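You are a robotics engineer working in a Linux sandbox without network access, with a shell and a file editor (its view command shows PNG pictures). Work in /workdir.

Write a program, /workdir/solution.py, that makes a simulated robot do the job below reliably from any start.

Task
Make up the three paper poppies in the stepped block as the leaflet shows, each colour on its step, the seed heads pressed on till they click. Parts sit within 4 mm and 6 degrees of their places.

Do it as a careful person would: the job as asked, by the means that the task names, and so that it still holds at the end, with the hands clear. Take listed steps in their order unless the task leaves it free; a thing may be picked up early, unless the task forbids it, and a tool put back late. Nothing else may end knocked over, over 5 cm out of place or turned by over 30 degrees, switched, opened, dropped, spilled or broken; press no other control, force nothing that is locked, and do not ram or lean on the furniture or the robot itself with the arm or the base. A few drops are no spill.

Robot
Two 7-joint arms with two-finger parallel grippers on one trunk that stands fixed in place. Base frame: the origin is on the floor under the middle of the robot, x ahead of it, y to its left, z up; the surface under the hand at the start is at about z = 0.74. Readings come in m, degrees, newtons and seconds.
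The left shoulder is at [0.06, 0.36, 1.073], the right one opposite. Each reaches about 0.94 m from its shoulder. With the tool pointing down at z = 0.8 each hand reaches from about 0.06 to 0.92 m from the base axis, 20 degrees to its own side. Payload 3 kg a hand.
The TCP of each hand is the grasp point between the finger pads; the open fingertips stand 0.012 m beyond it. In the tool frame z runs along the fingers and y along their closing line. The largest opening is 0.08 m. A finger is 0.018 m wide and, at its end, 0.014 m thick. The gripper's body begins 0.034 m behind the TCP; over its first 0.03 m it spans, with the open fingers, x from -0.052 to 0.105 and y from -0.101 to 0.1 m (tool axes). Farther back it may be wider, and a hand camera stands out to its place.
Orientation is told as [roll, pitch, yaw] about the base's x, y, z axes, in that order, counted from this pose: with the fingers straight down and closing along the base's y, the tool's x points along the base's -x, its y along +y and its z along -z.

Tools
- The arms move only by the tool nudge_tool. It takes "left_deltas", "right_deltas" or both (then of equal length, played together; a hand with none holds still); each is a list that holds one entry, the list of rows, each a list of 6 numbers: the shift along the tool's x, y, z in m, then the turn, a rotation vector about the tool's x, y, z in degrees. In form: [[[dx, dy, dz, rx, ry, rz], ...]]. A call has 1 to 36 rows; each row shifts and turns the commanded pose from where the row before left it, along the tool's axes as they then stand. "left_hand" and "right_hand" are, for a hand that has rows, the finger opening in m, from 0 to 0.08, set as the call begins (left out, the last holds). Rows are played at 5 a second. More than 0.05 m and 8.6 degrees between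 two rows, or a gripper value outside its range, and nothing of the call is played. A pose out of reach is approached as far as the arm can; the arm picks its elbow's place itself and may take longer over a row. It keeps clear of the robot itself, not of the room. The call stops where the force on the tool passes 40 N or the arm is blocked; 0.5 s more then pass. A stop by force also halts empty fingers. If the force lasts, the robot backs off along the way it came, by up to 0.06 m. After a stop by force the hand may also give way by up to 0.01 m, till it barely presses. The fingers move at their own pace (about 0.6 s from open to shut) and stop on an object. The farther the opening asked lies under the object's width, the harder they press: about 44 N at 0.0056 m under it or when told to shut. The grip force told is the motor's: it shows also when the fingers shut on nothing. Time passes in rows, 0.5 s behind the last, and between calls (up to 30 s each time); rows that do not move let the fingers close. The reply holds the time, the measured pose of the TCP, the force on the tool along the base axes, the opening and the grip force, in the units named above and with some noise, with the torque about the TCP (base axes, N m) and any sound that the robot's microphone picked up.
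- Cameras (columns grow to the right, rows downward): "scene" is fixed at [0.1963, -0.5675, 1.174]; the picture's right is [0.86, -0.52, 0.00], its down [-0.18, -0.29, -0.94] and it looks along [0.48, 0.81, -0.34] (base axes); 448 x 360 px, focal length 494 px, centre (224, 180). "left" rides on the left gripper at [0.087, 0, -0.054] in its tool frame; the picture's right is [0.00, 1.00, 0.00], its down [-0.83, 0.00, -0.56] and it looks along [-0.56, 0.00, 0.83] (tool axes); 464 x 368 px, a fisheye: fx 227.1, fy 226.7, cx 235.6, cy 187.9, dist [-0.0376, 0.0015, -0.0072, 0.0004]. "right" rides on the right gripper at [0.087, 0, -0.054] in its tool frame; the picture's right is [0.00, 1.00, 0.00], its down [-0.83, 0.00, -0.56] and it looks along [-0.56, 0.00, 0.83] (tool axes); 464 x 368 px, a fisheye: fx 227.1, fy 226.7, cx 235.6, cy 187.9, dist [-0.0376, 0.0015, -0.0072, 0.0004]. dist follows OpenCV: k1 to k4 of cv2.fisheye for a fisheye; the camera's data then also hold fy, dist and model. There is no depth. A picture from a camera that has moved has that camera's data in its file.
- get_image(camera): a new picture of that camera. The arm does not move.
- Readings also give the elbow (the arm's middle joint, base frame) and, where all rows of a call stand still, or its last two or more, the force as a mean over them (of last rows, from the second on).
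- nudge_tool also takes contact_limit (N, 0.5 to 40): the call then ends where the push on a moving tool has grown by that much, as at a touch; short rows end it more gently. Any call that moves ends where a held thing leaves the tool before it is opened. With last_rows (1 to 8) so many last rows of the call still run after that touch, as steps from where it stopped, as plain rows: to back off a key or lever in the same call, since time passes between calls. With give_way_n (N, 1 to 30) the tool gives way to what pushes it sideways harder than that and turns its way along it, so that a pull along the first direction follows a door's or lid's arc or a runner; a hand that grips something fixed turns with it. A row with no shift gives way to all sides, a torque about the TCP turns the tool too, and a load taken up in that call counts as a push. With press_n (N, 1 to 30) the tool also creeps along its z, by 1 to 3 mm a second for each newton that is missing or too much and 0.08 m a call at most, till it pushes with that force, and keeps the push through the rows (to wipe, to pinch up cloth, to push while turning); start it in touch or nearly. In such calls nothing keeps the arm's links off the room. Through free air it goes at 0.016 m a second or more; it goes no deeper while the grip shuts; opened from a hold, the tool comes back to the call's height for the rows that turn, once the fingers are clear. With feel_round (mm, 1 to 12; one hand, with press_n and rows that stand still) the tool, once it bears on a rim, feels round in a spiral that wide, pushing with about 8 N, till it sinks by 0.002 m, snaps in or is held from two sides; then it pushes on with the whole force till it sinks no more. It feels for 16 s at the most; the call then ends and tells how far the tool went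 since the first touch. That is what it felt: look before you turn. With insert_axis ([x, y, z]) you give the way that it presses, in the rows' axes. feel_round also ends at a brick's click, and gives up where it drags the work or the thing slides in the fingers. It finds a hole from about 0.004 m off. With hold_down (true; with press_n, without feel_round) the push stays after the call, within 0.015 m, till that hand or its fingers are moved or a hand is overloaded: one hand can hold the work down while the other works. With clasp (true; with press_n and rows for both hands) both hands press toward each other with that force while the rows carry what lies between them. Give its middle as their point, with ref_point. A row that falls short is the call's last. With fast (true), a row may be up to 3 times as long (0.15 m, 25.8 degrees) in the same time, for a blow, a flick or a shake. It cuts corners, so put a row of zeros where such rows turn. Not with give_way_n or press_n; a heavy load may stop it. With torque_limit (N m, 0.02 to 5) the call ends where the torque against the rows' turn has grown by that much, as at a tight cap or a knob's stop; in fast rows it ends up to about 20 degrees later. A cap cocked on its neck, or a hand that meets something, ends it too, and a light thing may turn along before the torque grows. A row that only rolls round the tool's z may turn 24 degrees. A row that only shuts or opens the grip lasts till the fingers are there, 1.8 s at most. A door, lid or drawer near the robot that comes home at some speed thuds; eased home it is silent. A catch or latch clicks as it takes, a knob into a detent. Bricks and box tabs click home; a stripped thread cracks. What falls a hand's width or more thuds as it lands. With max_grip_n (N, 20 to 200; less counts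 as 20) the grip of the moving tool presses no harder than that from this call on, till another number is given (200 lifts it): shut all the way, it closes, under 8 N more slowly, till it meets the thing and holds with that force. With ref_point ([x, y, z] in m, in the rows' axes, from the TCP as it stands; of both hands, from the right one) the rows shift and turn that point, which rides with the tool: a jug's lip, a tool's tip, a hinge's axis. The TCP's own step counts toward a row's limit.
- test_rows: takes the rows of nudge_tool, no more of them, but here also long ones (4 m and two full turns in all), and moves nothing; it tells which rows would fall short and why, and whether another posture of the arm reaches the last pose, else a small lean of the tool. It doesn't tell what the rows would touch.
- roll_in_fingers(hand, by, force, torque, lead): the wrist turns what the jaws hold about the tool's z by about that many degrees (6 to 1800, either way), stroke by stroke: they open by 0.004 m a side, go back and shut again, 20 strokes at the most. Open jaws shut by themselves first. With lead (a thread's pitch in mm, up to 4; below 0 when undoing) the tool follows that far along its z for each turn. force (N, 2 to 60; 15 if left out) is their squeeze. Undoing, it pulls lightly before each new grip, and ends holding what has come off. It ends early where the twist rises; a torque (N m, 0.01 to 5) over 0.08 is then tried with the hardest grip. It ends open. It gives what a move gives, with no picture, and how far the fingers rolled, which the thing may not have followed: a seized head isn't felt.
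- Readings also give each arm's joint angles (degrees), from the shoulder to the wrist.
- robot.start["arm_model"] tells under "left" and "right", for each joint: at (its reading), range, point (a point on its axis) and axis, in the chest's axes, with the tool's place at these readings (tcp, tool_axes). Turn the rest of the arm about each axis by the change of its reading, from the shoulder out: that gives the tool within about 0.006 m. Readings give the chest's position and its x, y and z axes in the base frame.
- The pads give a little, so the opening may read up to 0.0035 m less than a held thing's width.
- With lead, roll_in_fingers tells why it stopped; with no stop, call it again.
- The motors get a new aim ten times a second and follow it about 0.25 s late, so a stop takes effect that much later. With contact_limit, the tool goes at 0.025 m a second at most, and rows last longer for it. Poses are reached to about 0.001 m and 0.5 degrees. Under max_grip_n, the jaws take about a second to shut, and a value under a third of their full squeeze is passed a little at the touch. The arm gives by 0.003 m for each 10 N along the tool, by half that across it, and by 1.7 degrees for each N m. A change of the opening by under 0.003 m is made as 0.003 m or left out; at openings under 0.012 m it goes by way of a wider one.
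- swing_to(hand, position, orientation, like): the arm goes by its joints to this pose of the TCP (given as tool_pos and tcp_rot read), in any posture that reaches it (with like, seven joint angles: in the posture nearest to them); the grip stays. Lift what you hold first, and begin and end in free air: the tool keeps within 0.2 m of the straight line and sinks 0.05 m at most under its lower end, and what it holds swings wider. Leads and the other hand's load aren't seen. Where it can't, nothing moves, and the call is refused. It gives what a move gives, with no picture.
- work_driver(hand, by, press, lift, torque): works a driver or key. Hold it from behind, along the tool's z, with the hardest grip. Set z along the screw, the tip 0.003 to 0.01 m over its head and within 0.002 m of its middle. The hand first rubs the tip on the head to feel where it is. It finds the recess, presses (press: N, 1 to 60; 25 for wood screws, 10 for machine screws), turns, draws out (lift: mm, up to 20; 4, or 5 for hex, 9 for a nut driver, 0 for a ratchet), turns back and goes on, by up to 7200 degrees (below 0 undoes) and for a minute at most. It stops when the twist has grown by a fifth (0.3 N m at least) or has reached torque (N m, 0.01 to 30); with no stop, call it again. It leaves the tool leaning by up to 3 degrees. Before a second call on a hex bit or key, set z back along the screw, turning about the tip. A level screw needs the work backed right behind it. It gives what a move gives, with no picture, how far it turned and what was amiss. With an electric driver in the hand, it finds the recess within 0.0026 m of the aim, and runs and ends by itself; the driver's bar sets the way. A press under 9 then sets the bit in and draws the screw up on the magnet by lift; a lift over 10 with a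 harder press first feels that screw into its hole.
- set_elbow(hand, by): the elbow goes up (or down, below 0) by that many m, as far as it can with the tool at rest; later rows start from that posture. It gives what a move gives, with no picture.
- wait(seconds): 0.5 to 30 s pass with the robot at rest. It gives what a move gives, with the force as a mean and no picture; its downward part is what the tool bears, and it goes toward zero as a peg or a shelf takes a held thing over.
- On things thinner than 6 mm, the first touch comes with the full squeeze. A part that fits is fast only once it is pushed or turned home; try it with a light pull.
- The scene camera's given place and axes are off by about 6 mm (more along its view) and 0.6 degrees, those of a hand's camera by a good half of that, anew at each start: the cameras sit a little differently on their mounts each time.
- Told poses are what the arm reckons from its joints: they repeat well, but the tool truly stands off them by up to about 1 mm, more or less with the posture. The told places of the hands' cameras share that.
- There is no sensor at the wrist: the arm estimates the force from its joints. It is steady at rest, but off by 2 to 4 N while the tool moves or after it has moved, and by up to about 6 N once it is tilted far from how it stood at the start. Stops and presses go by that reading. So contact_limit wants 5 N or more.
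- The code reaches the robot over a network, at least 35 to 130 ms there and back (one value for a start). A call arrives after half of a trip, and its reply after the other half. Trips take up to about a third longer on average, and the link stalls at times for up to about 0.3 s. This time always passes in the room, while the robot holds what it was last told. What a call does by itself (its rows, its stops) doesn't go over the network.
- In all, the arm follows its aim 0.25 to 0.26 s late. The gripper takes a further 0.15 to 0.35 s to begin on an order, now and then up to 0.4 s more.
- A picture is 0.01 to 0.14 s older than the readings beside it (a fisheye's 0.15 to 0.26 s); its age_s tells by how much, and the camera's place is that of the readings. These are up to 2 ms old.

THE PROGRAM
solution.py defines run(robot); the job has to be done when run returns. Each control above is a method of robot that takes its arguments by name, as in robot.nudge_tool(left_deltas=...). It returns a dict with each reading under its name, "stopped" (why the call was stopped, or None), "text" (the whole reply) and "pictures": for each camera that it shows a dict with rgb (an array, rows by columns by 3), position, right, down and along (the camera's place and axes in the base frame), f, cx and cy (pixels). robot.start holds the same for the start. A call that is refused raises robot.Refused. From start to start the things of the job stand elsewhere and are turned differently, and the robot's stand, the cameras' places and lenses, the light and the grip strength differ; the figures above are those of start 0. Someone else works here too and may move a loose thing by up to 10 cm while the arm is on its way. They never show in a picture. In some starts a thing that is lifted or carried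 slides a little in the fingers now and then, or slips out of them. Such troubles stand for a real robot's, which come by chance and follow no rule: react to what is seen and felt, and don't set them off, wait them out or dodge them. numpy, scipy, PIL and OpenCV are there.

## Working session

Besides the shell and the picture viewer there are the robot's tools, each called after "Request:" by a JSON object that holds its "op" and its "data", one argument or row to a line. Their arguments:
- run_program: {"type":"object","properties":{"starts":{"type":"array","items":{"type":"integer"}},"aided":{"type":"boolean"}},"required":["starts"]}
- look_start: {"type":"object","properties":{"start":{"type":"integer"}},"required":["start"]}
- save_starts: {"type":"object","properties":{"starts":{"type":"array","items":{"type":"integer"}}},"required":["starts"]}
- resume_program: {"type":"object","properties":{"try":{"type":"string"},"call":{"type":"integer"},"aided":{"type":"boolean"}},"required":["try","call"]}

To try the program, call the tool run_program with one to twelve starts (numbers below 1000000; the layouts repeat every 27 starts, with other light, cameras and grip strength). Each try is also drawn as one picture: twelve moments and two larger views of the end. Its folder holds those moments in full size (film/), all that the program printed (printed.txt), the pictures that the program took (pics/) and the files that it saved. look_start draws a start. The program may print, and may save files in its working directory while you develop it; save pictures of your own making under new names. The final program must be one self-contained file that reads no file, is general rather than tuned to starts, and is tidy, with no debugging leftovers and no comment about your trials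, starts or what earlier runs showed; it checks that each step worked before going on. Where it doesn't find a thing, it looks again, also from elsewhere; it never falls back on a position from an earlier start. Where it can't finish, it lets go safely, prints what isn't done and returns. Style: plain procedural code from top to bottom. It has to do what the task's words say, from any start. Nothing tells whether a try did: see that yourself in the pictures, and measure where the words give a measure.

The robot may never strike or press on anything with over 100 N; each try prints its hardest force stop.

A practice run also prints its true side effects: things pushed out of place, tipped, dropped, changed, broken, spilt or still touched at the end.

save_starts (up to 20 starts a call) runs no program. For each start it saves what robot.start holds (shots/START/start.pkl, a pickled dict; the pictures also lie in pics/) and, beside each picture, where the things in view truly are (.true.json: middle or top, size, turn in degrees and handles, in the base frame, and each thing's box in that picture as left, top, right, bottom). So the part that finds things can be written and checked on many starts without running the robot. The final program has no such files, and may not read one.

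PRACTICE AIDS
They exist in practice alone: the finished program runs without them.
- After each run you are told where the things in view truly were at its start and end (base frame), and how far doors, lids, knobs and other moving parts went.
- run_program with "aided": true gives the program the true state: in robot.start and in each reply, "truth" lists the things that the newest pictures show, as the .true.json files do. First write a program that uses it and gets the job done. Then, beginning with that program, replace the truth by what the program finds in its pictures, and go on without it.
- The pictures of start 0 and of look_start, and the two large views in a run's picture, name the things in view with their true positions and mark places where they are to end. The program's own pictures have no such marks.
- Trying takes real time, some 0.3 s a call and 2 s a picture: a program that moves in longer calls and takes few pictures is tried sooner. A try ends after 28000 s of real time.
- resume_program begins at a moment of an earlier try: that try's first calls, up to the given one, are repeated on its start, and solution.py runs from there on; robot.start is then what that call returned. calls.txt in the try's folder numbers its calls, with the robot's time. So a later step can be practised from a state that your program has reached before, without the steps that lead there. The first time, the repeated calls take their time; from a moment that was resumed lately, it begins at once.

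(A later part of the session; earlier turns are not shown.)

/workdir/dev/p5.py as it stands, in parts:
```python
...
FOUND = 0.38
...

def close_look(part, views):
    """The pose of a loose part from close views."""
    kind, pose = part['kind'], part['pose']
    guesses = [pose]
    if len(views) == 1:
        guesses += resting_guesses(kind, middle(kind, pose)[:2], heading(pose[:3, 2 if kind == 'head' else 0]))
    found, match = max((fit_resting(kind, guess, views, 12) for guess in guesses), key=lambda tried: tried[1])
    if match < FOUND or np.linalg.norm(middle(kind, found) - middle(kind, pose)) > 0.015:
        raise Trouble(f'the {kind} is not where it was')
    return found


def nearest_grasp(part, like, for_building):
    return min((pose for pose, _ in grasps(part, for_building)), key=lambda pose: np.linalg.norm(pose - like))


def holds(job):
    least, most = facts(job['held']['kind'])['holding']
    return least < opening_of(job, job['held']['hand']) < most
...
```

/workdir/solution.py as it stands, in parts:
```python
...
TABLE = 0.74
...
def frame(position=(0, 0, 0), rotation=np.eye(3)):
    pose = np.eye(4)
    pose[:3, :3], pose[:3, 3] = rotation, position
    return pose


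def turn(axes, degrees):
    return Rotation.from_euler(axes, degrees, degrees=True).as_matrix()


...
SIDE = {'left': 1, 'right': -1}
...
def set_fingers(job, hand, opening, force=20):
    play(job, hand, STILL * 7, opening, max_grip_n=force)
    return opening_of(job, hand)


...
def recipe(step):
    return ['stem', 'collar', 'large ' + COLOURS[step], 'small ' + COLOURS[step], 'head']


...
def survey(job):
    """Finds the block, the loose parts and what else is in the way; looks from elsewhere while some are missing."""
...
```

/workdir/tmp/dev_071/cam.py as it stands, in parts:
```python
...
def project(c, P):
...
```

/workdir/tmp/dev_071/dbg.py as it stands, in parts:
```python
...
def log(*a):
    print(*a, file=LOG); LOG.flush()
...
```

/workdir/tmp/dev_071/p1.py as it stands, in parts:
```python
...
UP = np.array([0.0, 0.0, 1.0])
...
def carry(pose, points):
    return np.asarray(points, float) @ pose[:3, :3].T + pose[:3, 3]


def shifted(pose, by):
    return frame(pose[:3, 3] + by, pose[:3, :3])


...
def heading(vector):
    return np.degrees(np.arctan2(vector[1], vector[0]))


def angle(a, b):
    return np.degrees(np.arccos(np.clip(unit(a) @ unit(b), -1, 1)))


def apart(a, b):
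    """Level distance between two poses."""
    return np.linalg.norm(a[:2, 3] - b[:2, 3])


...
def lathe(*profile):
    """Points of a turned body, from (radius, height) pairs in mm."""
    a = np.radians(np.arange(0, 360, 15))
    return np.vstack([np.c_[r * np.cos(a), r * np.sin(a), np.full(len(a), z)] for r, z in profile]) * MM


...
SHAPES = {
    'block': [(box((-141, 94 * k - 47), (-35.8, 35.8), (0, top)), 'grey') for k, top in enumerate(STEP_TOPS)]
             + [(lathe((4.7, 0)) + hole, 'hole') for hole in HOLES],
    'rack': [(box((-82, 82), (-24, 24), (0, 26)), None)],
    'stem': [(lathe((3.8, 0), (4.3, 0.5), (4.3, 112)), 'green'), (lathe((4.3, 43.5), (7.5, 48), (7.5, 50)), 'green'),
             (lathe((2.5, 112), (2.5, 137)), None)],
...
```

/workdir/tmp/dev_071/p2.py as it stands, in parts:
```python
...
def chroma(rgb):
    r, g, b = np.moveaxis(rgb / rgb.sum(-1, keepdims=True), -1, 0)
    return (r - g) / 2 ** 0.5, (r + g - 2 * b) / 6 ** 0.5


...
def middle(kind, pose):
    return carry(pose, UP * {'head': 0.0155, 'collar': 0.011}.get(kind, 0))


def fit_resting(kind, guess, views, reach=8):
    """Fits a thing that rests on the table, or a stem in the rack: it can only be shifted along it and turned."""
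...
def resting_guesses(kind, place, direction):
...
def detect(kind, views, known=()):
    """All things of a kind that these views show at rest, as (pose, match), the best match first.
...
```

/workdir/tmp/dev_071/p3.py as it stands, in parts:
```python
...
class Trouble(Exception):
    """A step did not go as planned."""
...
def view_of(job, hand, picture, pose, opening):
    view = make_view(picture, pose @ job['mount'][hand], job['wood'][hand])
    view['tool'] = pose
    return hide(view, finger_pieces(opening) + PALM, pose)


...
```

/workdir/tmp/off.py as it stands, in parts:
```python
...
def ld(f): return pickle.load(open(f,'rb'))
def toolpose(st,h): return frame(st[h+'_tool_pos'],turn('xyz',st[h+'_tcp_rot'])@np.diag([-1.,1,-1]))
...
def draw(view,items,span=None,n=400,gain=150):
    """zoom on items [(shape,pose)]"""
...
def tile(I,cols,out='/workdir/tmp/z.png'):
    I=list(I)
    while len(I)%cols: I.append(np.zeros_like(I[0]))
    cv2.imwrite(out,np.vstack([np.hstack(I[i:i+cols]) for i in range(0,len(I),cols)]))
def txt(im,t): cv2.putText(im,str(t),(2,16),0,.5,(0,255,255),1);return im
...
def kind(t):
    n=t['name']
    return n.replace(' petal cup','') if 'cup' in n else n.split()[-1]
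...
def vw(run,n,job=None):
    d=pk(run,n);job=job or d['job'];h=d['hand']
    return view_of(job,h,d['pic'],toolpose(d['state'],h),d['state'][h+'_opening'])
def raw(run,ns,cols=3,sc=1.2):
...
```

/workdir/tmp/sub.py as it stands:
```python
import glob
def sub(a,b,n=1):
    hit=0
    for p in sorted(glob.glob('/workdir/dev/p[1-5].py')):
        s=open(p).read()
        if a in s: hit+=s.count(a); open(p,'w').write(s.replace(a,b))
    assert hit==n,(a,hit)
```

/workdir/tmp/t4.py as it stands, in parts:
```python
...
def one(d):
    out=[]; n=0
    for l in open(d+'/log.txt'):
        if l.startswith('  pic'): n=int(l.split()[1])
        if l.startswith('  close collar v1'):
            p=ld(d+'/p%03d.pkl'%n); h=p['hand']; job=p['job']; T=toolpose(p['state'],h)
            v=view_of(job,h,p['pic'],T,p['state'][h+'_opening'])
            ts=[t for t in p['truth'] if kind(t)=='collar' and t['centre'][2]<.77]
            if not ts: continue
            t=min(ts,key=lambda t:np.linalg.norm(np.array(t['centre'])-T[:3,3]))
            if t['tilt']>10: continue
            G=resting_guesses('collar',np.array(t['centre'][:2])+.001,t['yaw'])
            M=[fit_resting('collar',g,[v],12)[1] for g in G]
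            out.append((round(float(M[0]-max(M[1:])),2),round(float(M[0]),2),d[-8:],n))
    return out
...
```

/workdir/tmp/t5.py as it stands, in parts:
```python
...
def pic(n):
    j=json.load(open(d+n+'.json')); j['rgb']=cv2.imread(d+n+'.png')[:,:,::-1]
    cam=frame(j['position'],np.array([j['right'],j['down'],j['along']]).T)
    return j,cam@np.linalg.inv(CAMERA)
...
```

View /workdir/tmp/z.png

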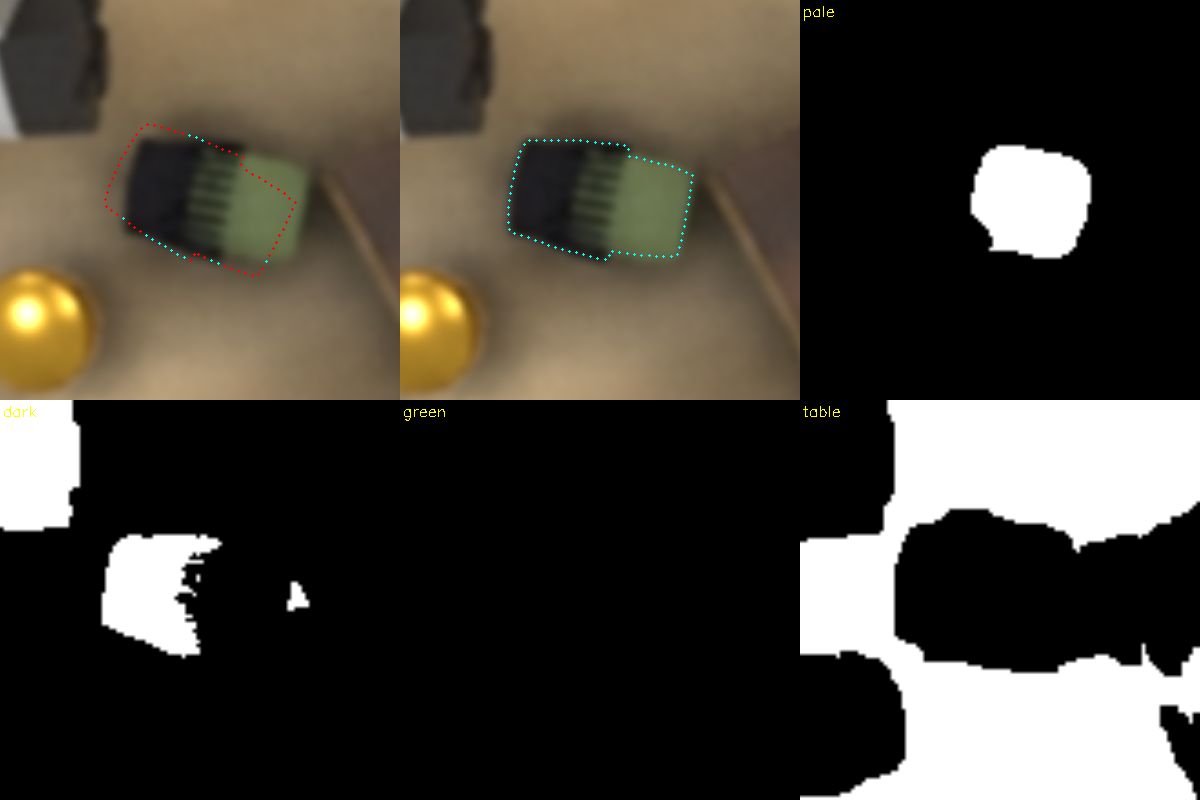

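```bash
cd /workdir/tmp; cat >> t5.py <<'E'
print('---')
for n in (920,959,995):
    T=pic('%d_right'%n)[1]; print(n,'aimed at',carry(shifted(T,-UP*.04),[0,0,.005]),round(heading(T[:3,1])-90),round(angle(T[:3,2],-UP)))
for p,m in F:
    if np.linalg.norm(middle('head',p)-[.562,-.476,.749])<.06: print('survey',middle('head',p),p[:3,2],round(m,2))
E
python3 t5.py | sed -n '/---/,$p'; tail -42 ../runs/071_start1036/calls.txt | tr '\n' ';'; ls ../runs/071_start1036/pics | grep -E '^10[0-9][0-9].*png' | tr '\n' ' '
```

```text
---
920 aimed at [ 0.5551 -0.4611  0.7559] -210 45
959 aimed at [ 0.5535 -0.4624  0.7561] -210 45
995 aimed at [ 0.5512 -0.4599  0.7559] -210 45
survey [ 0.5906 -0.4348  0.7555] [-0. -0. -1.] 0.38
survey [ 0.561  -0.4797  0.749 ] [ 0.8398  0.5429 -0.    ] 0.36
survey [ 0.5574 -0.4808  0.7555] [ 0.  0. -1.] 0.19
929 1608.3 s test_rows;930 1614.3 s nudge_tool;931 1616.7 s nudge_tool;932 1616.7 s get_image;933 1617.8 s nudge_tool;934 1621.8 s nudge_tool;935 1627.8 s nudge_tool;936 1630.4 s nudge_tool;937 1630.5 s get_image;938 1632.7 s nudge_tool;939 1632.7 s get_image;940 1635.3 s nudge_tool;941 1635.4 s get_image;942 1641.0 s nudge_tool;943 1641.9 s set_elbow;944 1642.0 s get_image;945 1644.4 s nudge_tool;946 1645.7 s set_elbow;947 1645.8 s get_image;948 1651.4 s nudge_tool;949 1652.2 s set_elbow;950 1652.3 s get_image;951 1654.7 s nudge_tool;952 1654.8 s get_image;953 1658.5 s nudge_tool;954 1660.0 s set_elbow;955 1662.6 s nudge_tool;956 1662.6 s get_image;957 1665.0 s nudge_tool;958 1665.0 s get_image;959 1670.7 s nudge_tool;960 1671.8 s set_elbow;961 1671.8 s get_image;962 1677.4 s nudge_tool;963 1677.5 s get_image;964 1680.0 s test_rows;965 1683.6 s nudge_tool;966 1686.0 s nudge_tool;967 1686.1 s get_image;968 1687.2 s nudge_tool;969 1691.2 s nudge_tool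;970 1694.8 s nudge_tool;1000_left.png 1002_left.png 1004_left.png 1007_left.png 1010_left.png 1013_left.png 1015_left.png 1019_right.png 1021_right.png 1024_right.png 1027_right.png 1031_right.png 
```

```bash
cd /workdir; cat dev/e33.py; cd tmp; cat > t.py <<'E'
from sub import sub
sub('''    """The pose of a loose part from close views."""
''','''    """The pose of a loose part from close views. Well away from where it was taken to be, it has to match clearly."""
''')
sub("""    if match < FOUND or np.linalg.norm(middle(kind, found) - middle(kind, pose)) > 0.015:
""","""    if match < (FOUND if np.linalg.norm(middle(kind, found) - middle(kind, pose)) < 0.015 else 0.7):
""")
sub("""    if max(angle(grasp[:3, k], planned[:3, k]) for k in (1, 2)) > 20:
""","""    if apart(grasp, planned) > 0.015 or max(angle(grasp[:3, k], planned[:3, k]) for k in (1, 2)) > 20:
""")
E
python3 t.py; cd ../runs/071_start1036; awk '{print $1,$2,$4}' calls.txt | sed -n '735,800p' | tr '\n' ';'
```

```text
# experiment: goes on from 065_start1030, call 238
_build = build
def build(job, kind, step):
    if not job['mount']:
        job['built'] = [['stem'], ['stem', 'collar'], ['stem', 'collar']]
        for hand in SIDE: set_fingers(job, hand, 0.08)
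    return kind in job['built'][step] or _build(job, kind, step)
735 1227.7 nudge_tool;736 1230.3 nudge_tool;737 1230.4 get_image;738 1231.4 nudge_tool;739 1233.8 nudge_tool;740 1235.4 nudge_tool;741 1240.2 nudge_tool;742 1241.2 nudge_tool;743 1246.1 nudge_tool;744 1246.2 get_image;745 1247.2 nudge_tool;746 1247.2 get_image;747 1248.9 nudge_tool;748 1250.7 nudge_tool;749 1253.1 nudge_tool;750 1255.5 nudge_tool;751 1257.0 nudge_tool;752 1261.4 nudge_tool;753 1264.5 nudge_tool;754 1265.3 set_elbow;755 1266.7 nudge_tool;756 1266.8 get_image;757 1268.0 nudge_tool;758 1268.1 get_image;759 1269.3 nudge_tool;760 1270.5 nudge_tool;761 1272.2 nudge_tool;762 1273.2 nudge_tool;763 1275.6 nudge_tool;764 1277.4 nudge_tool;765 1277.5 get_image;766 1278.5 nudge_tool;767 1278.6 get_image;768 1281.0 nudge_tool;769 1282.0 nudge_tool;770 1283.2 nudge_tool;771 1284.6 nudge_tool;772 1286.0 nudge_tool;773 1287.4 nudge_tool;774 1288.8 nudge_tool;775 1290.2 nudge_tool;776 1291.5 nudge_tool;777 1292.9 nudge_tool;778 1294.5 nudge_tool;779 1296.1 nudge_tool;780 1297.7 nudge_tool;781 1299.2 nudge_tool;782 1303.7 nudge_tool;783 1304.9 set_elbow;784 1305.0 test_rows;785 1311.4 nudge_tool;786 1312.3 set_elbow;787 1316.3 nudge_tool;788 1316.4 get_image;789 1317.5 nudge_tool;790 1321.5 nudge_tool;791 1327.7 nudge_tool;792 1329.4 set_elbow;793 1332.0 nudge_tool;794 1332.1 get_image;795 1334.3 nudge_tool;796 1334.3 get_image;797 1337.7 nudge_tool;798 1337.8 get_image;799 1343.4 nudge_tool;800 1343.5 get_image;
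```

```bash
cd /workdir; cat > dev/e34.py <<'E'


# experiment: goes on from 071_start1036, call 781, with the wrong survey pose of that try
_build = build
def build(job, kind, step):
    if not job['mount']:
        job['built'] = [recipe(0)[:4], recipe(1), recipe(2)]
        job['block'] = frame([0.693, 0.251, TABLE], turn('z', -91))
        for hand in SIDE: set_fingers(job, hand, 0.08)
        survey(job)
        log('EXP', [(middle('head', p['pose']) * 1000, p['pose'][:3, 2]) for p in job['loose']])
        job['loose'] = [{'kind': 'head', 'pose': frame([0.5551, -0.4611, TABLE])}]
    return kind in job['built'][step] or _build(job, kind, step)
E
cat dev/p[1-5].py dev/e34.py dev/dbg.py > solution.py; python3 -m py_compile solution.py; rm -rf __pycache__
```

```text
(no output)
```

Request:
{"op": "resume_program", "data": {
  "try": "071_start1036",
  "call": 781,
  "aided": true
}}

```text
start 1036: the program ran to its end; ended at 1753 s after 217 calls; force stops 0; side effects: none; picture: runs/072_start1036/film.png
truly, at the start (base frame, m): stepped block middle [0.693, 0.251, 0.767], turned -91.0 degrees; poppy stem middle [0.775, 0.138, 0.814], turned -89.0 degrees; leaf collar middle [0.541, 0.487, 0.751], turned -63.0 degrees; large orange petal cup middle [0.453, 0.06, 0.754], turned 98.0 degrees; small orange petal cup middle [0.589, 0.261, 0.753], turned 177.0 degrees; poppy stem middle [0.776, 0.086, 0.814], turned -89.0 degrees; leaf collar middle [0.503, 0.317, 0.751], turned 91.0 degrees; large yellow petal cup middle [0.398, 0.558, 0.754], turned 105.0 degrees; small yellow petal cup middle [0.789, 0.247, 0.753], turned -48.0 degrees; poppy stem middle [0.776, 0.034, 0.814], turned -89.0 degrees; leaf collar middle [0.555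, 0.054, 0.751], turned -102.0 degrees; large pink petal cup middle [0.769, 0.542, 0.754], turned -108.0 degrees; small pink petal cup middle [0.81, 0.408, 0.753], turned 78.0 degrees; seed head middle [0.848, 0.094, 0.749], turned -117.0 degrees; seed head middle [0.614, 0.064, 0.749], turned 109.0 degrees; seed head middle [0.643, 0.472, 0.749], turned 75.0 degrees
truly, at the end (base frame, m): stepped block middle [0.693, 0.251, 0.767], turned -91.0 degrees; poppy stem middle [0.691, 0.157, 0.814], turned -76.0 degrees; leaf collar middle [0.692, 0.251, 0.819], turned -142.0 degrees; large orange petal cup middle [0.695, 0.346, 0.896], turned 125.0 degrees; small orange petal cup middle [0.695, 0.345, 0.903], turned -146.0 degrees; poppy stem middle [0.693, 0.251, 0.826], turned -75.0 degrees; leaf collar middle [0.69, 0.158, 0.807], turned 112.0 degrees; large yellow petal cup middle [0.693, 0.252, 0.884], turned 53.0 degrees; small yellow petal cup middle [0.693, 0.251, 0.891], turned -146.0 degrees; poppy stem middle [0.695, 0.345, 0.838], turned -61.0 degrees; leaf collar middle [0.695, 0.346, 0.831], turned -56.0 degrees; large pink petal cup middle [0.69, 0.157, 0.872], turned -92.0 degrees; small pink petal cup middle [0.691, 0.157, 0.879], turned 34.0 degrees; seed head middle [0.693, 0.251, 0.902], turned -52.0 degrees; seed head middle [0.562, -0.476, 0.749], turned 139.0 degrees; seed head middle [0.69, 0.157, 0.89], turned -52.0 degrees
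head: the head is not where it was
head: the head is not where it was
head: the head is not where it was
head: the head is not where it was
head: the head is not where it was
head: the head is not where it was
Not done: the head of the orange flower is not on, nor what comes after it
cpu 23 pics 72 calls 104
```

```bash
cd /workdir; grep -v "^    t=\|^  pic" runs/072_start1036/log.txt | cut -c1-220 | head -30; grep -n -A6 "^TAKE" runs/072_start1036/log.txt | cut -c1-160| head -24
```

```text
SURVEY
SURVEYED 1 of 1 [array([ 3.6, -1.7, -8.8]), array([-1.3,  0.2, -1.2])]
EXP [(array([ 554.1, -460.8,  755.5]), array([-0.,  0.,  1.]))]
TAKE head at [ 555.1 -461.1  740. ] build=False (array([0., 0., 1.]),) [(1.7, 'r', -180, 22), (1.7, 'r', -195, 22), (1.7, 'r', -180, 26)]
TROUBLE the head is not where it was match 0.03225806451612903
SURVEY
SURVEYED 1 of 1 [array([ 3.6, -1.7, -8.8]), array([-1.3,  0.2, -1.2])]
TAKE head at [ 555.5 -461.6  740. ] build=False (array([0., 0., 1.]),) [(0.1, 'r', -180, 22), (0.0, 'r', -180, 26), (-0.0, 'r', -180, 30)]
TROUBLE the head is not where it was match 0.07936507936507936
SURVEY
SURVEYED 1 of 1 [array([ 3.6, -1.7, -8.8]), array([-1.3,  0.2, -1.2])]
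TAKE head at [ 553.4 -459.4  739.9] build=False (array([0., 0., 1.]),) [(0.2, 'r', -210, 45), (-1.2, 'r', -180, 22), (-1.2, 'r', -195, 22)]
TROUBLE the head is not where it was match 0.018867924528301886
SURVEY
SURVEYED 1 of 1 [array([ 3.6, -1.7, -8.8]), array([-1.3,  0.2, -1.2])]
TAKE head at [ 553.5 -460.5  740. ] build=True () []
TAKE head at [ 553.5 -460.5  740. ] build=False (array([0., 0., 1.]),) [(-1.3, 'r', -180, 22), (-2.8, 'r', -195, 22), (-2.8, 'r', -180, 26)]
TROUBLE the head is not where it was match 0.015873015873015872
SURVEY
SURVEYED 1 of 1 [array([ 3.6, -1.7, -8.8]), array([-1.3,  0.2, -1.2])]
TAKE head at [ 554.6 -458.5  739.9] build=True () []
TAKE head at [ 554.6 -458.5  739.9] build=False (array([0., 0., 1.]),) [(-4.2, 'r', 75, 22), (-4.4, 'r', 90, 22), (-4.6, 'r', 75, 26)]
TROUBLE the head is not where it was match 0.016129032258064516
SURVEY
SURVEYED 1 of 1 [array([ 3.6, -1.7, -8.8]), array([-1.3,  0.2, -1.2])]
TAKE head at [ 553.7 -460.2  739.9] build=True () []
TAKE head at [ 553.7 -460.2  739.9] build=False (array([0., 0., 1.]),) [(-2.8, 'r', -180, 22), (-4.3, 'r', -180, 26), (-4.4, 'r', -180, 30)]
TROUBLE the head is not where it was match 0.07936507936507936
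29:TAKE head at [ 555.1 -461.1  740. ] build=False (array([0., 0., 1.]),) [(1.7, 'r', -180, 22), (1.7, 'r', -195, 22), (1.7, 'r', -180, 26)]
30-    t=1367 r n=28 move [ 553.5 -461.4 1030.2] [-0.1, 22.3, -180.0] F [0.1, 3.1, -0.1] op 0.0439  
31-    t=1372 r n=9 move [ 553.8 -460.7  800.6] [-0.1, 22.2, 179.9] F [0.4, 1.4, 0.3] op 0.0439  
32-  pic 12 right
33-TROUBLE the head is not where it was match 0.03225806451612903
34-    t=1374 l n=2 recover [ 399.6  649.3 1051.8] [-0.1, 0.1, -0.1] F [1.3, -0.6, 1.4] op 0.0796  
35-    t=1378 r n=17 recover [ 553.2 -461.1 1030.8] [-0.1, 22.2, 179.9] F [-1.4, 0.4, -1.4] op 0.0439  
--
62:TAKE head at [ 555.5 -461.6  740. ] build=False (array([0., 0., 1.]),) [(0.1, 'r', -180, 22), (0.0, 'r', -180, 26), (-0.0, 'r', -180, 30)]
63-    t=1443 r n=28 move [ 552.5 -460.6 1029.1] [-0.1, 22.0, 179.9] F [-0.1, 2.6, -0.3] op 0.0439  
64-    t=1448 r n=9 move [ 553.2 -462.1  798.8] [-0.1, 21.9, 179.7] F [-0.4, 2.6, 1.4] op 0.0439  
65-  pic 24 right
66-TROUBLE the head is not where it was match 0.07936507936507936
67-    t=1449 l n=2 recover [ 400.2  650.4 1050.2] [0.1, 0.0, 0.0] F [0.9, -0.2, 1.3] op 0.0796  
68-    t=1453 r n=17 recover [ 552.5 -461.9 1031.1] [-0.1, 21.9, 179.7] F [0.6, 1.5, -0.4] op 0.0439  
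--
95:TAKE head at [ 553.4 -459.4  739.9] build=False (array([0., 0., 1.]),) [(0.2, 'r', -210, 45), (-1.2, 'r', -180, 22), (-1.2, 'r', -195, 22)]
96-    t=1521 r n=27 move [ 551.2 -458.3 1029.5] [-0.2, 45.0, 150.1] F [0.4, 2.3, -1.1] op 0.0439  
97-    t=1524 r n=9 move [ 551.3 -456.7  799. ] [-0.2, 45.1, 150.0] F [0.3, 2.0, -0.1] op 0.0439  
98-  pic 36 right
99-TROUBLE the head is not where it was match 0.018867924528301886
100-    t=1525 l n=2 recover [ 401.5  648.7 1053.6] [0.2, 0.0, 0.0] F [1.3, -0.5, 0.0] op 0.0796  
101-    t=1529 r n=17 recover [ 551.6 -456.8 1029.7] [-0.2, 45.0, 150.0] F [-0.9, 0.9, -1.4] op 0.0439  
--
```

```bash
cd /workdir/tmp; cat > t.py <<'E'
from sub import sub
sub('''    """The pose of a loose part from close views. Well away from where it was taken to be, it has to match clearly."""
''','''    """The pose of a loose part from close views. A far view may have misplaced it, so a clear match nearby will do."""
''')
sub("""    found, match = max((fit_resting(kind, guess, views, 12) for guess in guesses), key=lambda tried: tried[1])
    if match < (FOUND if np.linalg.norm(middle(kind, found) - middle(kind, pose)) < 0.015 else 0.7):
        raise Trouble(f'the {kind} is not where it was')
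    return found
""","""    found, match = max((fit_resting(kind, guess, views, 12) for guess in guesses), key=lambda tried: tried[1])
    if match >= FOUND and np.linalg.norm(middle(kind, found) - middle(kind, pose)) < 0.015:
        return found
    for found, match in detect(kind, views) if len(views) == 1 else []:
        if match > 0.7 and np.linalg.norm(middle(kind, found) - middle(kind, pose)) < 0.03:
            return found
    raise Trouble(f'the {kind} is not where it was')
""")
E
python3 t.py; cat > t6.py <<'E'
exec(open('off.py').read())
np.set_printoptions(precision=4)
# every failed close look in the debug logs: what would the nearby search return?
for d in sorted(glob.glob('/workdir/runs/0[5-7]*_*')):
    if not os.path.exists(d+'/log.txt'): continue
    n=0;take=None;prev=''
    for l in open(d+'/log.txt'):
        if l.startswith('TAKE'): take=l
        if l.startswith('DOWN'): take=None
        if l.startswith('  close'): take=None
        if l.startswith('  pic'): n=int(l.split()[1])
        if l.startswith('TROUBLE') and 'is not where it was' in l and 'flower' not in l and take and os.path.exists(d+'/p%03d.pkl'%n):
            p=ld(d+'/p%03d.pkl'%n); h=p['hand']; job=p['job']; T=toolpose(p['state'],h)
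            k=l[12:l.index(' is not')]
            at=np.array(take[take.index('[')+1:take.index(']')].split(),float)/1000
            part=min((q for q in job['loose'] if q['kind']==k),key=lambda q:np.linalg.norm(q['pose'][:3,3]-at))
            v=view_of(job,h,p['pic'],T,p['state'][h+'_opening']); c=middle(k,part['pose'])
            tr=sorted(round(float(np.linalg.norm((np.array(t['centre'])-c)[:2]))*1000) for t in p['truth'] or [] if kind(t)==k)[:1]
            try:
                f=close_look(part,[v]); e=min(np.linalg.norm((np.array(t['centre'])-middle(k,f))[:2]) for t in p['truth'] if kind(t)==k)
                print(d[14:],n,k,'true off',tr,'FOUND err %.1f'%(e*1000))
            except Trouble:
                if tr and tr[0]<35: print(d[14:],n,k,'true off',tr,'none')
E
time python3 t6.py
```

```text
066_start200 66 collar true off [1] FOUND err 1.5
066_start200 92 collar true off [1] FOUND err 0.5
066_start200 105 collar true off [1] FOUND err 0.3
066_start200 117 collar true off [1] FOUND err 0.6
066_start200 167 collar true off [1] FOUND err 0.3
066_start200 179 collar true off [1] FOUND err 1.0
066_start200 193 collar true off [1] FOUND err 1.5
066_start200 216 collar true off [1] FOUND err 1.0
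066_start200 229 collar true off [1] FOUND err 2.0
066_start200 241 collar true off [1] FOUND err 0.8
066_start201 83 collar true off [0] FOUND err 0.2
066_start202 99 collar true off [2] FOUND err 1.7
066_start202 142 collar true off [3] FOUND err 1.6
066_start202 165 collar true off [2] FOUND err 1.9
066_start202 177 collar true off [3] FOUND err 0.3
066_start202 201 collar true off [3] FOUND err 1.7
066_start202 235 collar true off [2] FOUND err 0.4
066_start202 249 collar true off [2] FOUND err 0.2
066_start203 88 collar true off [1] FOUND err 1.4
066_start203 123 collar true off [2] FOUND err 1.1
066_start203 135 collar true off [1] none
067_start202 38 collar true off [1] none
067_start202 56 collar true off [1] none
067_start202 88 collar true off [1] none
069_start204 59 collar true off [2] none
070_start207 12 collar true off [52] FOUND err 28.0
072_start1036 12 head true off [16] none
072_start1036 24 head true off [16] none
072_start1036 36 head true off [19] FOUND err 0.1
072_start1036 48 head true off [18] none
072_start1036 60 head true off [19] FOUND err 0.4
072_start1036 72 head true off [18] none
real	0m23.236s
user	0m23.270s
sys	0m0.128s
```

```bash
cd /workdir/tmp; cat > t7.py <<'E'
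exec(open('off.py').read())
np.set_printoptions(precision=4)
I=[]
for d,n,k in (('070_start207',12,'collar'),('072_start1036',12,'head'),('072_start1036',48,'head'),('067_start202',38,'collar')):
    p=ld(f'/workdir/runs/{d}/p{n:03d}.pkl'); h=p['hand']; job=p['job']; T=toolpose(p['state'],h)
    v=view_of(job,h,p['pic'],T,p['state'][h+'_opening'])
    print(d,n,'tcp',T[:3,3],[(t['centre'],t['tilt']) for t in p['truth'] if kind(t)==k],[middle(k,q['pose']) for q in job['loose'] if q['kind']==k])
    print('   ',[(middle(k,f),round(angle(f[:3,2],UP)),round(float(m),2)) for f,m in detect(k,[v])][:3])
    im=p['pic']['rgb'][:,:,::-1].copy(); im[v['open']==0]//=2; I.append(im)
tile(I,2)
E
python3 t7.py; grep -n -B3 -A3 "pic 12 " ../runs/070_start207/log.txt | cut -c1-200
```

```text
070_start207 12 tcp [0.4532 0.3586 0.8083] [([0.771, 0.343, 0.751], 0), ([0.492, 0.325, 0.751], 0), ([0.536, 0.478, 0.751], 0)] [array([0.4524, 0.3588, 0.7508]), array([0.5383, 0.4774, 0.7509]), array([0.7707, 0.3429, 0.7512])]
    [(array([0.5363, 0.4768, 0.751 ]), 0, 0.95), (array([0.4702, 0.3425, 0.751 ]), 0, 0.88)]
072_start1036 12 tcp [ 0.5538 -0.4607  0.8006] [([0.693, 0.251, 0.902], 0), ([0.562, -0.476, 0.749], 90), ([0.69, 0.157, 0.89], 0)] [array([ 0.5551, -0.4611,  0.7555])]
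    [(array([ 0.5897, -0.4318,  0.7556]), 180, 0.49), (array([ 0.5691, -0.4714,  0.7555]), 0, 0.48), (array([ 0.5899, -0.3118,  0.7555]), 180, 0.2)]
072_start1036 48 tcp [ 0.5514 -0.4608  0.7992] [([0.693, 0.251, 0.902], 0), ([0.562, -0.476, 0.749], 90), ([0.69, 0.157, 0.89], 0)] [array([ 0.5535, -0.4605,  0.7555])]
    [(array([ 0.59  , -0.4312,  0.7555]), 180, 0.48), (array([ 0.5684, -0.4721,  0.7555]), 0, 0.44), (array([ 0.5906, -0.3094,  0.7555]), 180, 0.24)]
067_start202 38 tcp [0.6835 0.0854 0.8079] [([0.392, -0.187, 0.751], 0), ([0.684, 0.085, 0.753], 134), ([0.533, 0.202, 0.751], 76)] [array([0.6828, 0.0849, 0.7509]), array([ 0.392 , -0.1878,  0.751 ]), array([0.5156, 0.1921, 0.751 ])]
    [(array([0.6849, 0.0869, 0.751 ]), 0, 0.31)]
29-    t=64 r n=13 move [ 420.  -499.7 1050.6] [0.2, -0.1, -0.1] F [0.1, -0.8, -1.2] op 0.0801  
30-    t=69 l n=13 move [ 452.9  358.6 1030. ] [0.0, 44.9, -42.7] F [-1.1, 0.6, 0.2] op 0.0253  
31-    t=72 l n=9 move [453.2 358.6 808.3] [0.0, 44.9, -42.6] F [-1.0, 0.0, -0.7] op 0.0253  
32:  pic 12 left
33-TROUBLE the collar is not where it was match 0.1958762886597938
34-EXP FAIL the collar is not where it was
35-    t=76 l n=16 recover [ 453.8  358.1 1030.1] [0.0, 44.8, -42.6] F [-0.7, -0.1, -0.5] op 0.0253  
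```

View /workdir/tmp/z.png

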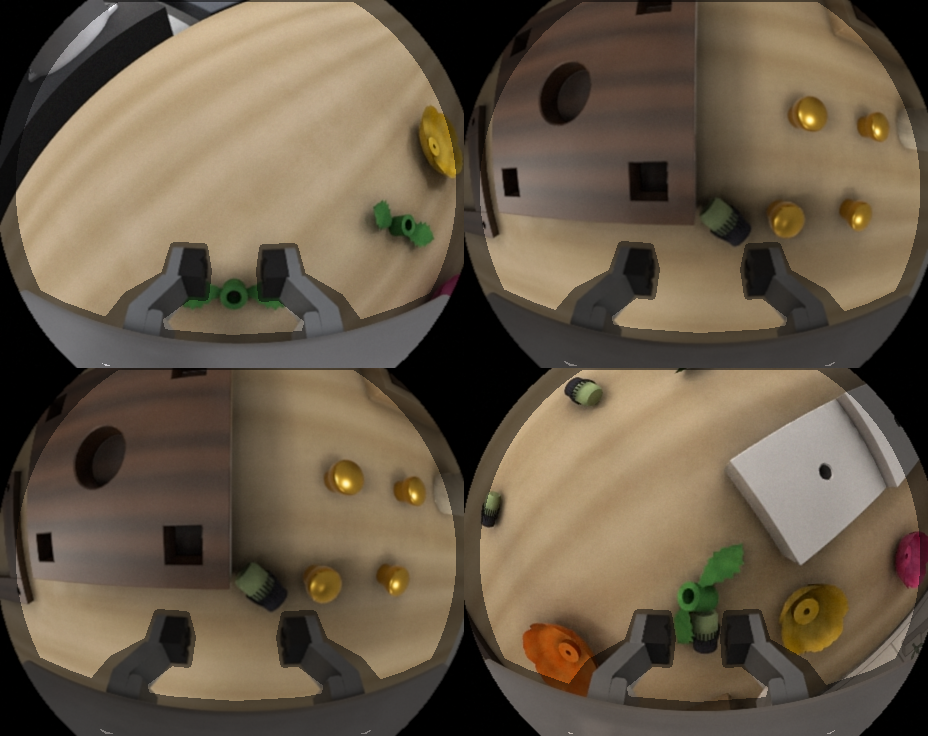

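```bash
cd /workdir/tmp; python3 - <<'E'
import re
s=open('/workdir/dev/p5.py').read()
a=s.index('def close_look'); b=s.index('def nearest_grasp')
new='''def close_look(part, views):
    """The pose of a loose part from close views. A far view may have misplaced it, so a clear match nearby will do."""
    kind, pose = part['kind'], part['pose']
    centre, direction = middle(kind, pose), heading(pose[:3, 2 if kind == 'head' else 0])
    there, nearby = [pose], []
    if len(views) == 1:
        there += resting_guesses(kind, centre[:2], direction)
        for place in centre + lathe((15, 0))[::3]:
            nearby += resting_guesses(kind, place[:2], direction)
    for guesses, needs, within in ((there, FOUND, 0.015), (nearby, 0.7, 0.03)):
        fits = (fit_resting(kind, guess, views, 12) for guess in guesses)
        found, match = max(fits, key=lambda tried: tried[1], default=(pose, 0))
        if match >= needs and np.linalg.norm(middle(kind, found) - centre) <= within:
            return found
    raise Trouble(f'the {kind} is not where it was')


'''
open('/workdir/dev/p5.py','w').write(s[:a]+new+s[b:])
E
sed -i 's/0\[5-7\]\*_\*/0[4-7]*_*/' t6.py; time python3 t6.py | grep -v "^066_start20.*FOUND"
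```

```text
066_start203 135 collar true off [1] none
067_start202 38 collar true off [1] none
067_start202 56 collar true off [1] none
067_start202 88 collar true off [1] none
069_start204 59 collar true off [2] none
070_start207 12 collar true off [52] FOUND err 27.8
072_start1036 12 head true off [16] none
072_start1036 24 head true off [16] none
072_start1036 36 head true off [19] FOUND err 0.1
072_start1036 48 head true off [18] none
072_start1036 60 head true off [19] FOUND err 0.4
072_start1036 72 head true off [18] none
real	1m6.470s
user	1m6.454s
sys	0m0.181s
```

```bash
cd /workdir/tmp; cat > t7.py <<'E'
exec(open('off.py').read())
np.set_printoptions(precision=4)
I=[]
for n in (12,48):
    p=ld(f'/workdir/runs/072_start1036/p{n:03d}.pkl'); h=p['hand']; job=p['job']; T=toolpose(p['state'],h)
    v=view_of(job,h,p['pic'],T,p['state'][h+'_opening']); c=middle('head',job['loose'][0]['pose'])
    G=[g for pl in c+lathe((15,0))[::3] for g in resting_guesses('head',pl[:2],0)]
    R=sorted((fit_resting('head',g,[v],12) for g in G),key=lambda r:-r[1])
    print([(middle('head',f),round(angle(f[:3,2],UP)),round(float(m),2)) for f,m in R[:3]])
    tp=frame([.562,-.476,.749],turn('yz',[90,49]))@frame([0,0,-.0155]); f,m=fit_resting('head',tp,[v],12); print('from truth',m)
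    I.append(draw(v,[(SHAPES['head'],f)],span=110,n=300))
    u=project(v,middle('head',f)[None])[0].astype(int)
    for k in('pale','dark','green'):
        I.append(txt(cv2.resize(np.dstack([v[k]*255]*3)[u[1]-55:u[1]+55,u[0]-55:u[0]+55][::-1,::-1].copy(),(300,300)),k))
    q=project(v,carry(f,[[0,0,.005]]))[0].astype(int); pp=v['rgb'][q[1]-3:q[1]+4,q[0]-3:q[0]+4].mean((0,1)); print(pp,pp.mean(),chroma(pp+.01))
tile(I,4)
E
python3 t7.py
```

```text
[(array([ 0.5622, -0.4765,  0.749 ]), 90, 0.59), (array([ 0.5622, -0.4765,  0.749 ]), 90, 0.57), (array([ 0.5689, -0.4715,  0.7555]), 0, 0.56)]
from truth 0.5733333333333334
[0.1559 0.1749 0.2498] 0.19354934 (np.float32(-0.022059577), np.float32(-0.11288269))
[(array([ 0.5619, -0.4761,  0.749 ]), 90, 0.57), (array([ 0.562 , -0.4761,  0.749 ]), 90, 0.55), (array([ 0.5617, -0.4763,  0.749 ]), 90, 0.48)]
from truth 0.56
[0.1229 0.1394 0.1959] 0.15273887 (np.float32(-0.023884388), np.float32(-0.10830364))
```

View /workdir/tmp/z.png

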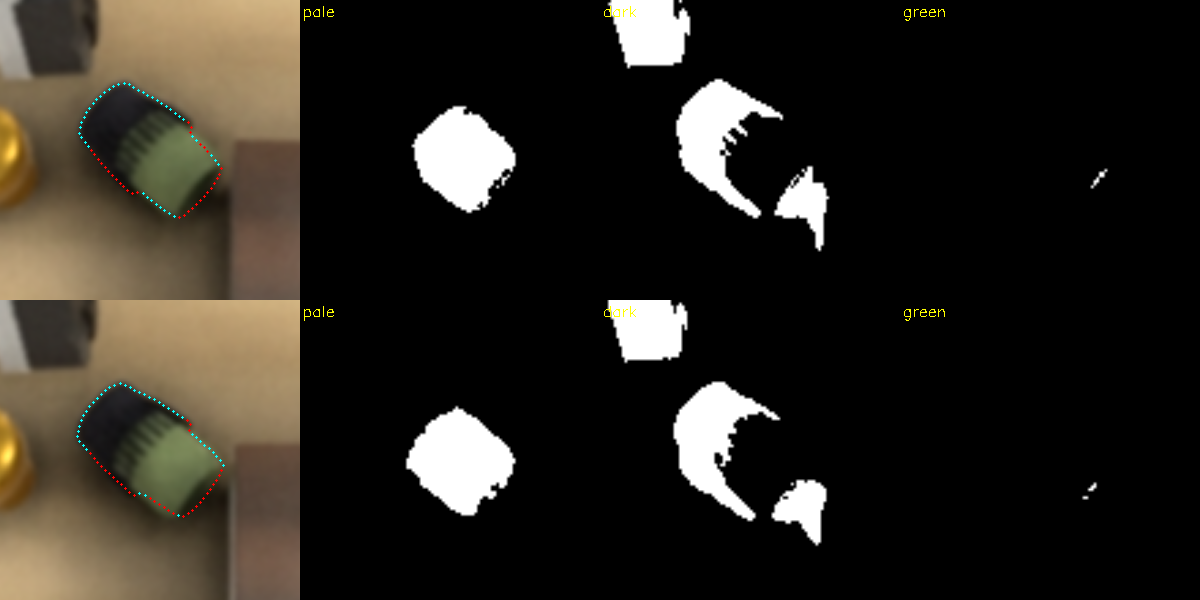

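```bash
cd /workdir/tmp; cat > t.py <<'E'
from sub import sub
sub("(nearby, 0.7, 0.03)", "(nearby, 0.5, 0.03)")
sub("A far view may have misplaced it, so a clear match nearby will do.", "A far view may have misplaced it, so a good match nearby will do.")
E
python3 t.py; sed -i "s/if tr and tr\[0\]<35: print(d\[14:\],n,k,'true off',tr,'none')/print(d[14:],n,k,'true off',tr,'none')/" t6.py; python3 t6.py > t6.out; grep -c none t6.out; grep FOUND t6.out | grep -v "^066_start20"; cd ..; cat dev/p[1-5].py dev/e34.py dev/dbg.py > solution.py
```

```text
56
070_start207 12 collar true off [52] FOUND err 27.8
072_start1036 12 head true off [16] FOUND err 0.6
072_start1036 24 head true off [16] FOUND err 0.2
072_start1036 36 head true off [19] FOUND err 0.1
072_start1036 48 head true off [18] FOUND err 0.1
072_start1036 60 head true off [19] FOUND err 0.4
072_start1036 72 head true off [18] FOUND err 0.2
```

Request:
{"op": "resume_program", "data": {
  "try": "071_start1036",
  "call": 781,
  "aided": true
}}

```text
start 1036: the program ran to its end; ended at 1832 s after 277 calls; force stops 0; side effects: none; picture: runs/073_start1036/film.png
truly, at the start (base frame, m): stepped block middle [0.693, 0.251, 0.767], turned -91.0 degrees; poppy stem middle [0.775, 0.138, 0.814], turned -89.0 degrees; leaf collar middle [0.541, 0.487, 0.751], turned -63.0 degrees; large orange petal cup middle [0.453, 0.06, 0.754], turned 98.0 degrees; small orange petal cup middle [0.589, 0.261, 0.753], turned 177.0 degrees; poppy stem middle [0.776, 0.086, 0.814], turned -89.0 degrees; leaf collar middle [0.503, 0.317, 0.751], turned 91.0 degrees; large yellow petal cup middle [0.398, 0.558, 0.754], turned 105.0 degrees; small yellow petal cup middle [0.789, 0.247, 0.753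], turned -48.0 degrees; poppy stem middle [0.776, 0.034, 0.814], turned -89.0 degrees; leaf collar middle [0.555, 0.054, 0.751], turned -102.0 degrees; large pink petal cup middle [0.769, 0.542, 0.754], turned -108.0 degrees; small pink petal cup middle [0.81, 0.408, 0.753], turned 78.0 degrees; seed head middle [0.848, 0.094, 0.749], turned -117.0 degrees; seed head middle [0.614, 0.064, 0.749], turned 109.0 degrees; seed head middle [0.643, 0.472, 0.749], turned 75.0 degrees
truly, at the end (base frame, m): stepped block middle [0.693, 0.251, 0.767], turned -91.0 degrees; poppy stem middle [0.691, 0.157, 0.814], turned -76.0 degrees; leaf collar middle [0.692, 0.251, 0.819], turned -142.0 degrees; large orange petal cup middle [0.695, 0.346, 0.896], turned 125.0 degrees; small orange petal cup middle [0.695, 0.345, 0.903], turned -146.0 degrees; poppy stem middle [0.693, 0.251, 0.826], turned -75.0 degrees; leaf collar middle [0.69, 0.158, 0.807], turned 112.0 degrees; large yellow petal cup middle [0.693, 0.252, 0.884], turned 53.0 degrees; small yellow petal cup middle [0.693, 0.251, 0.891], turned -146.0 degrees; poppy stem middle [0.695, 0.345, 0.838], turned -61.0 degrees; leaf collar middle [0.695, 0.346, 0.831], turned -56.0 degrees; large pink petal cup middle [0.69, 0.157, 0.872], turned -92.0 degrees; small pink petal cup middle [0.691, 0.157, 0.879], turned 34.0 degrees; seed head middle [0.693, 0.251, 0.902], turned -52.0 degrees; seed head middle [0.562, -0.476, 0.749], turned 139.0 degrees; seed head middle [0.69, 0.157, 0.89], turned -52.0 degrees
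head: something is in the way at the head
head: something is in the way at the head
head: something is in the way at the head
head: something is in the way at the head
head: something is in the way at the head
head: the head is not where it was
Not done: the head of the orange flower is not on, nor what comes after it
cpu 30 pics 85 calls 146
```

```bash
cd /workdir; grep -v "^  pic" runs/073_start1036/log.txt | grep -v " move \| recover " | cut -c1-230 | head -60
```

```text
    t=1302 l n=7 set_fingers [692.1 252.7 963.5] [-0.1, 0.1, -61.5] F [0.7, -1.2, 0.2] op 0.0796  
    t=1305 r n=7 set_fingers [ 419.5 -499.7 1050.3] [-0.3, -0.1, -0.2] F [-0.1, 1.5, -0.3] op 0.0799  
SURVEY
SURVEYED 1 of 1 [array([ 3.6, -1.7, -8.8]), array([-1.3,  0.2, -1.2])]
EXP [(array([ 556.3, -462.3,  755.5]), array([-0.,  0.,  1.]))]
TAKE head at [ 555.1 -461.1  740. ] build=False (array([0., 0., 1.]),) [(1.7, 'r', -180, 22), (1.6, 'r', -180, 26), (1.6, 'r', -180, 30)]
  close head v1 m0.64 moved [ -3.4 -26.8   9. ] est-true [ 0.1 -0.5  0. ] tilt 90.0/90 yaw 48/139.0
TAKE head at [ 551.7 -487.9  749. ] build=True () [(-4.5, 'r', 48, 0)]
  close head v1 m0.81 moved [-0.4 -0.1  0.2] est-true [-0.6 -0.3  0.2] tilt 90.0/90 yaw 49/139.0
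    t=1393 r n=10 feel_to [ 554.7 -484.2  776.6] [-0.3, -0.3, 49.4] F [-0.5, -0.1, 0.9] op 0.0439 stopped in row 5 (right hand): the force on the tool changed by as much as was asked; the commanded pose now l 
    t=1394 r n=2 feel_to [ 554.4 -484.6  777.6] [-0.3, -0.3, 49.3] F [-1.3, 0.3, 0.1] op 0.0439  
    t=1395 r n=7 feel_to [ 554.4 -484.6  776.8] [-0.2, 0.0, 49.3] F [-1.1, 0.0, 0.7] op 0.0439 stopped in row 2 (right hand): the force on the tool changed by as much as was asked; the commanded pose now l 
  feel short [ 0.1  0.  22.6]
TROUBLE something is in the way at the head match 0.21333333333333335
SURVEY
SURVEYED 1 of 1 [array([ 3.6, -1.7, -8.8]), array([-1.3,  0.2, -1.2])]
TAKE head at [ 546.5 -486.8  749.2] build=False (array([0., 0., 1.]),) [(1.1, 'r', 1, 17), (1.1, 'r', 1, 22), (1.0, 'r', 1, 12)]
  close head v1 m0.95 moved [ 5.5 -1.1 -0.1] est-true [ 0.  -0.1  0.1] tilt 90.0/90 yaw 50/139.0
    t=1470 r n=10 feel_to [ 561.1 -476.8  780.8] [-0.1, -17.1, 4.6] F [0.6, 1.9, 1.5] op 0.0439 stopped in row 5 (right hand): the force on the tool changed by as much as was asked; the commanded pose now l 
    t=1471 r n=2 feel_to [ 561.2 -476.6  782. ] [-0.1, -17.1, 4.6] F [0.6, 2.5, 0.1] op 0.0439  
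    t=1472 r n=8 feel_to [ 561.4 -476.6  780.8] [-0.1, -17.1, 4.6] F [-1.0, 1.8, 0.4] op 0.0439 stopped in row 2 (right hand): the force on the tool changed by as much as was asked; the commanded pose now l 
  feel short [ 0.9 -0.4 24.6]
TROUBLE something is in the way at the head match 0.04597701149425287
SURVEY
SURVEYED 1 of 1 [array([ 3.6, -1.7, -8.8]), array([-1.3,  0.2, -1.2])]
TAKE head at [ 547.5 -487.2  749.2] build=False (array([0., 0., 1.]),) [(-0.4, 'r', 2, 22), (-0.4, 'r', 2, 26), (-0.5, 'r', 2, 17)]
  close head v1 m1.00 moved [ 3.7 -0.1  0.1] est-true [-0.7  0.3  0.3] tilt 90.0/90 yaw 49/139.0
    t=1545 r n=10 feel_to [ 559.6 -476.1  780. ] [-0.1, -22.1, 3.9] F [-0.5, 2.2, 0.7] op 0.0439 stopped in row 5 (right hand): the force on the tool changed by as much as was asked; the commanded pose now l 
    t=1546 r n=2 feel_to [ 559.8 -476.4  781.3] [-0.1, -22.1, 3.9] F [-0.5, 1.9, -0.8] op 0.0439  
    t=1547 r n=8 feel_to [ 558.7 -476.5  779.7] [-0.1, -22.1, 3.9] F [-0.5, 1.4, 0.0] op 0.044 stopped in row 2 (right hand): the force on the tool changed by as much as was asked; the commanded pose now l 
  feel short [-0.7 -0.7 23.1]
TROUBLE something is in the way at the head match 0.044444444444444446
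SURVEY
SURVEYED 1 of 1 [array([ 3.6, -1.7, -8.8]), array([-1.3,  0.2, -1.2])]
TAKE head at [ 545.8 -485.3  749.3] build=True () [(-6.3, 'r', 31, 0)]
  close head v1 m0.94 moved [ 5.3 -2.3  0.1] est-true [-0.9  0.2  0.4] tilt 90.0/90 yaw 50/139.0
    t=1617 r n=10 feel_to [ 554.3 -484.6  776.9] [0.0, 0.2, 49.7] F [0.7, 1.1, 1.9] op 0.044 stopped in row 5 (right hand): the force on the tool changed by as much as was asked; the commanded pose now l 
    t=1618 r n=2 feel_to [ 554.2 -484.4  777.7] [0.1, 0.1, 49.7] F [0.0, 0.8, 0.6] op 0.0439  
    t=1620 r n=7 feel_to [ 554.5 -484.3  776.6] [0.0, 0.1, 49.7] F [0.1, -0.7, 1.2] op 0.0439 stopped in row 2 (right hand): the force on the tool changed by as much as was asked; the commanded pose now l 
  feel short [ 0.5 -0.1 22.2]
TROUBLE something is in the way at the head match 0.15789473684210525
SURVEY
SURVEYED 1 of 1 [array([ 3.6, -1.7, -8.8]), array([-1.3,  0.2, -1.2])]
TAKE head at [ 553.1 -458.9  740. ] build=True () []
TAKE head at [ 553.1 -458.9  740. ] build=False (array([0., 0., 1.]),) [(0.3, 'r', -180, 26), (0.3, 'r', -195, 22), (0.3, 'r', -180, 22)]
  close head v1 m0.60 moved [ -3.3 -29.8   9. ] est-true [-1.7 -1.4 -0. ] tilt 90.0/90 yaw 47/139.0
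TAKE head at [ 549.8 -488.8  749. ] build=True () [(-7.3, 'r', 47, 0)]
  close head v1 m0.93 moved [1.7 1.1 0.2] est-true [-0.3 -0.   0.2] tilt 90.0/90 yaw 48/139.0
    t=1705 r n=10 feel_to [ 554.8 -485.2  776.8] [-0.2, -0.2, 48.7] F [0.3, 1.5, 2.8] op 0.044 stopped in row 5 (right hand): the force on the tool changed by as much as was asked; the commanded pose now l 
    t=1706 r n=2 feel_to [ 554.8 -484.8  777.9] [-0.1, -0.2, 48.8] F [0.9, 1.3, -0.2] op 0.0439  
    t=1707 r n=7 feel_to [ 555.1 -485.1  776.6] [-0.1, -0.2, 48.7] F [-0.6, 0.6, 0.3] op 0.044 stopped in row 2 (right hand): the force on the tool changed by as much as was asked; the commanded pose now l 
  feel short [ 0.7 -0.8 22.4]
TROUBLE something is in the way at the head match 0.24675324675324675
SURVEY
SURVEYED 1 of 1 [array([ 3.6, -1.7, -8.8]), array([-1.3,  0.2, -1.2])]
TAKE head at [ 588.9 -327.6  771. ] build=True () []
TAKE head at [ 588.9 -327.6  771. ] build=False (array([0., 0., 1.]),) [(1.1, 'r', -180, 45), (0.9, 'r', -255, 22), (0.9, 'r', -180, 34)]
TROUBLE the head is not where it was match 0.1320754716981132
```

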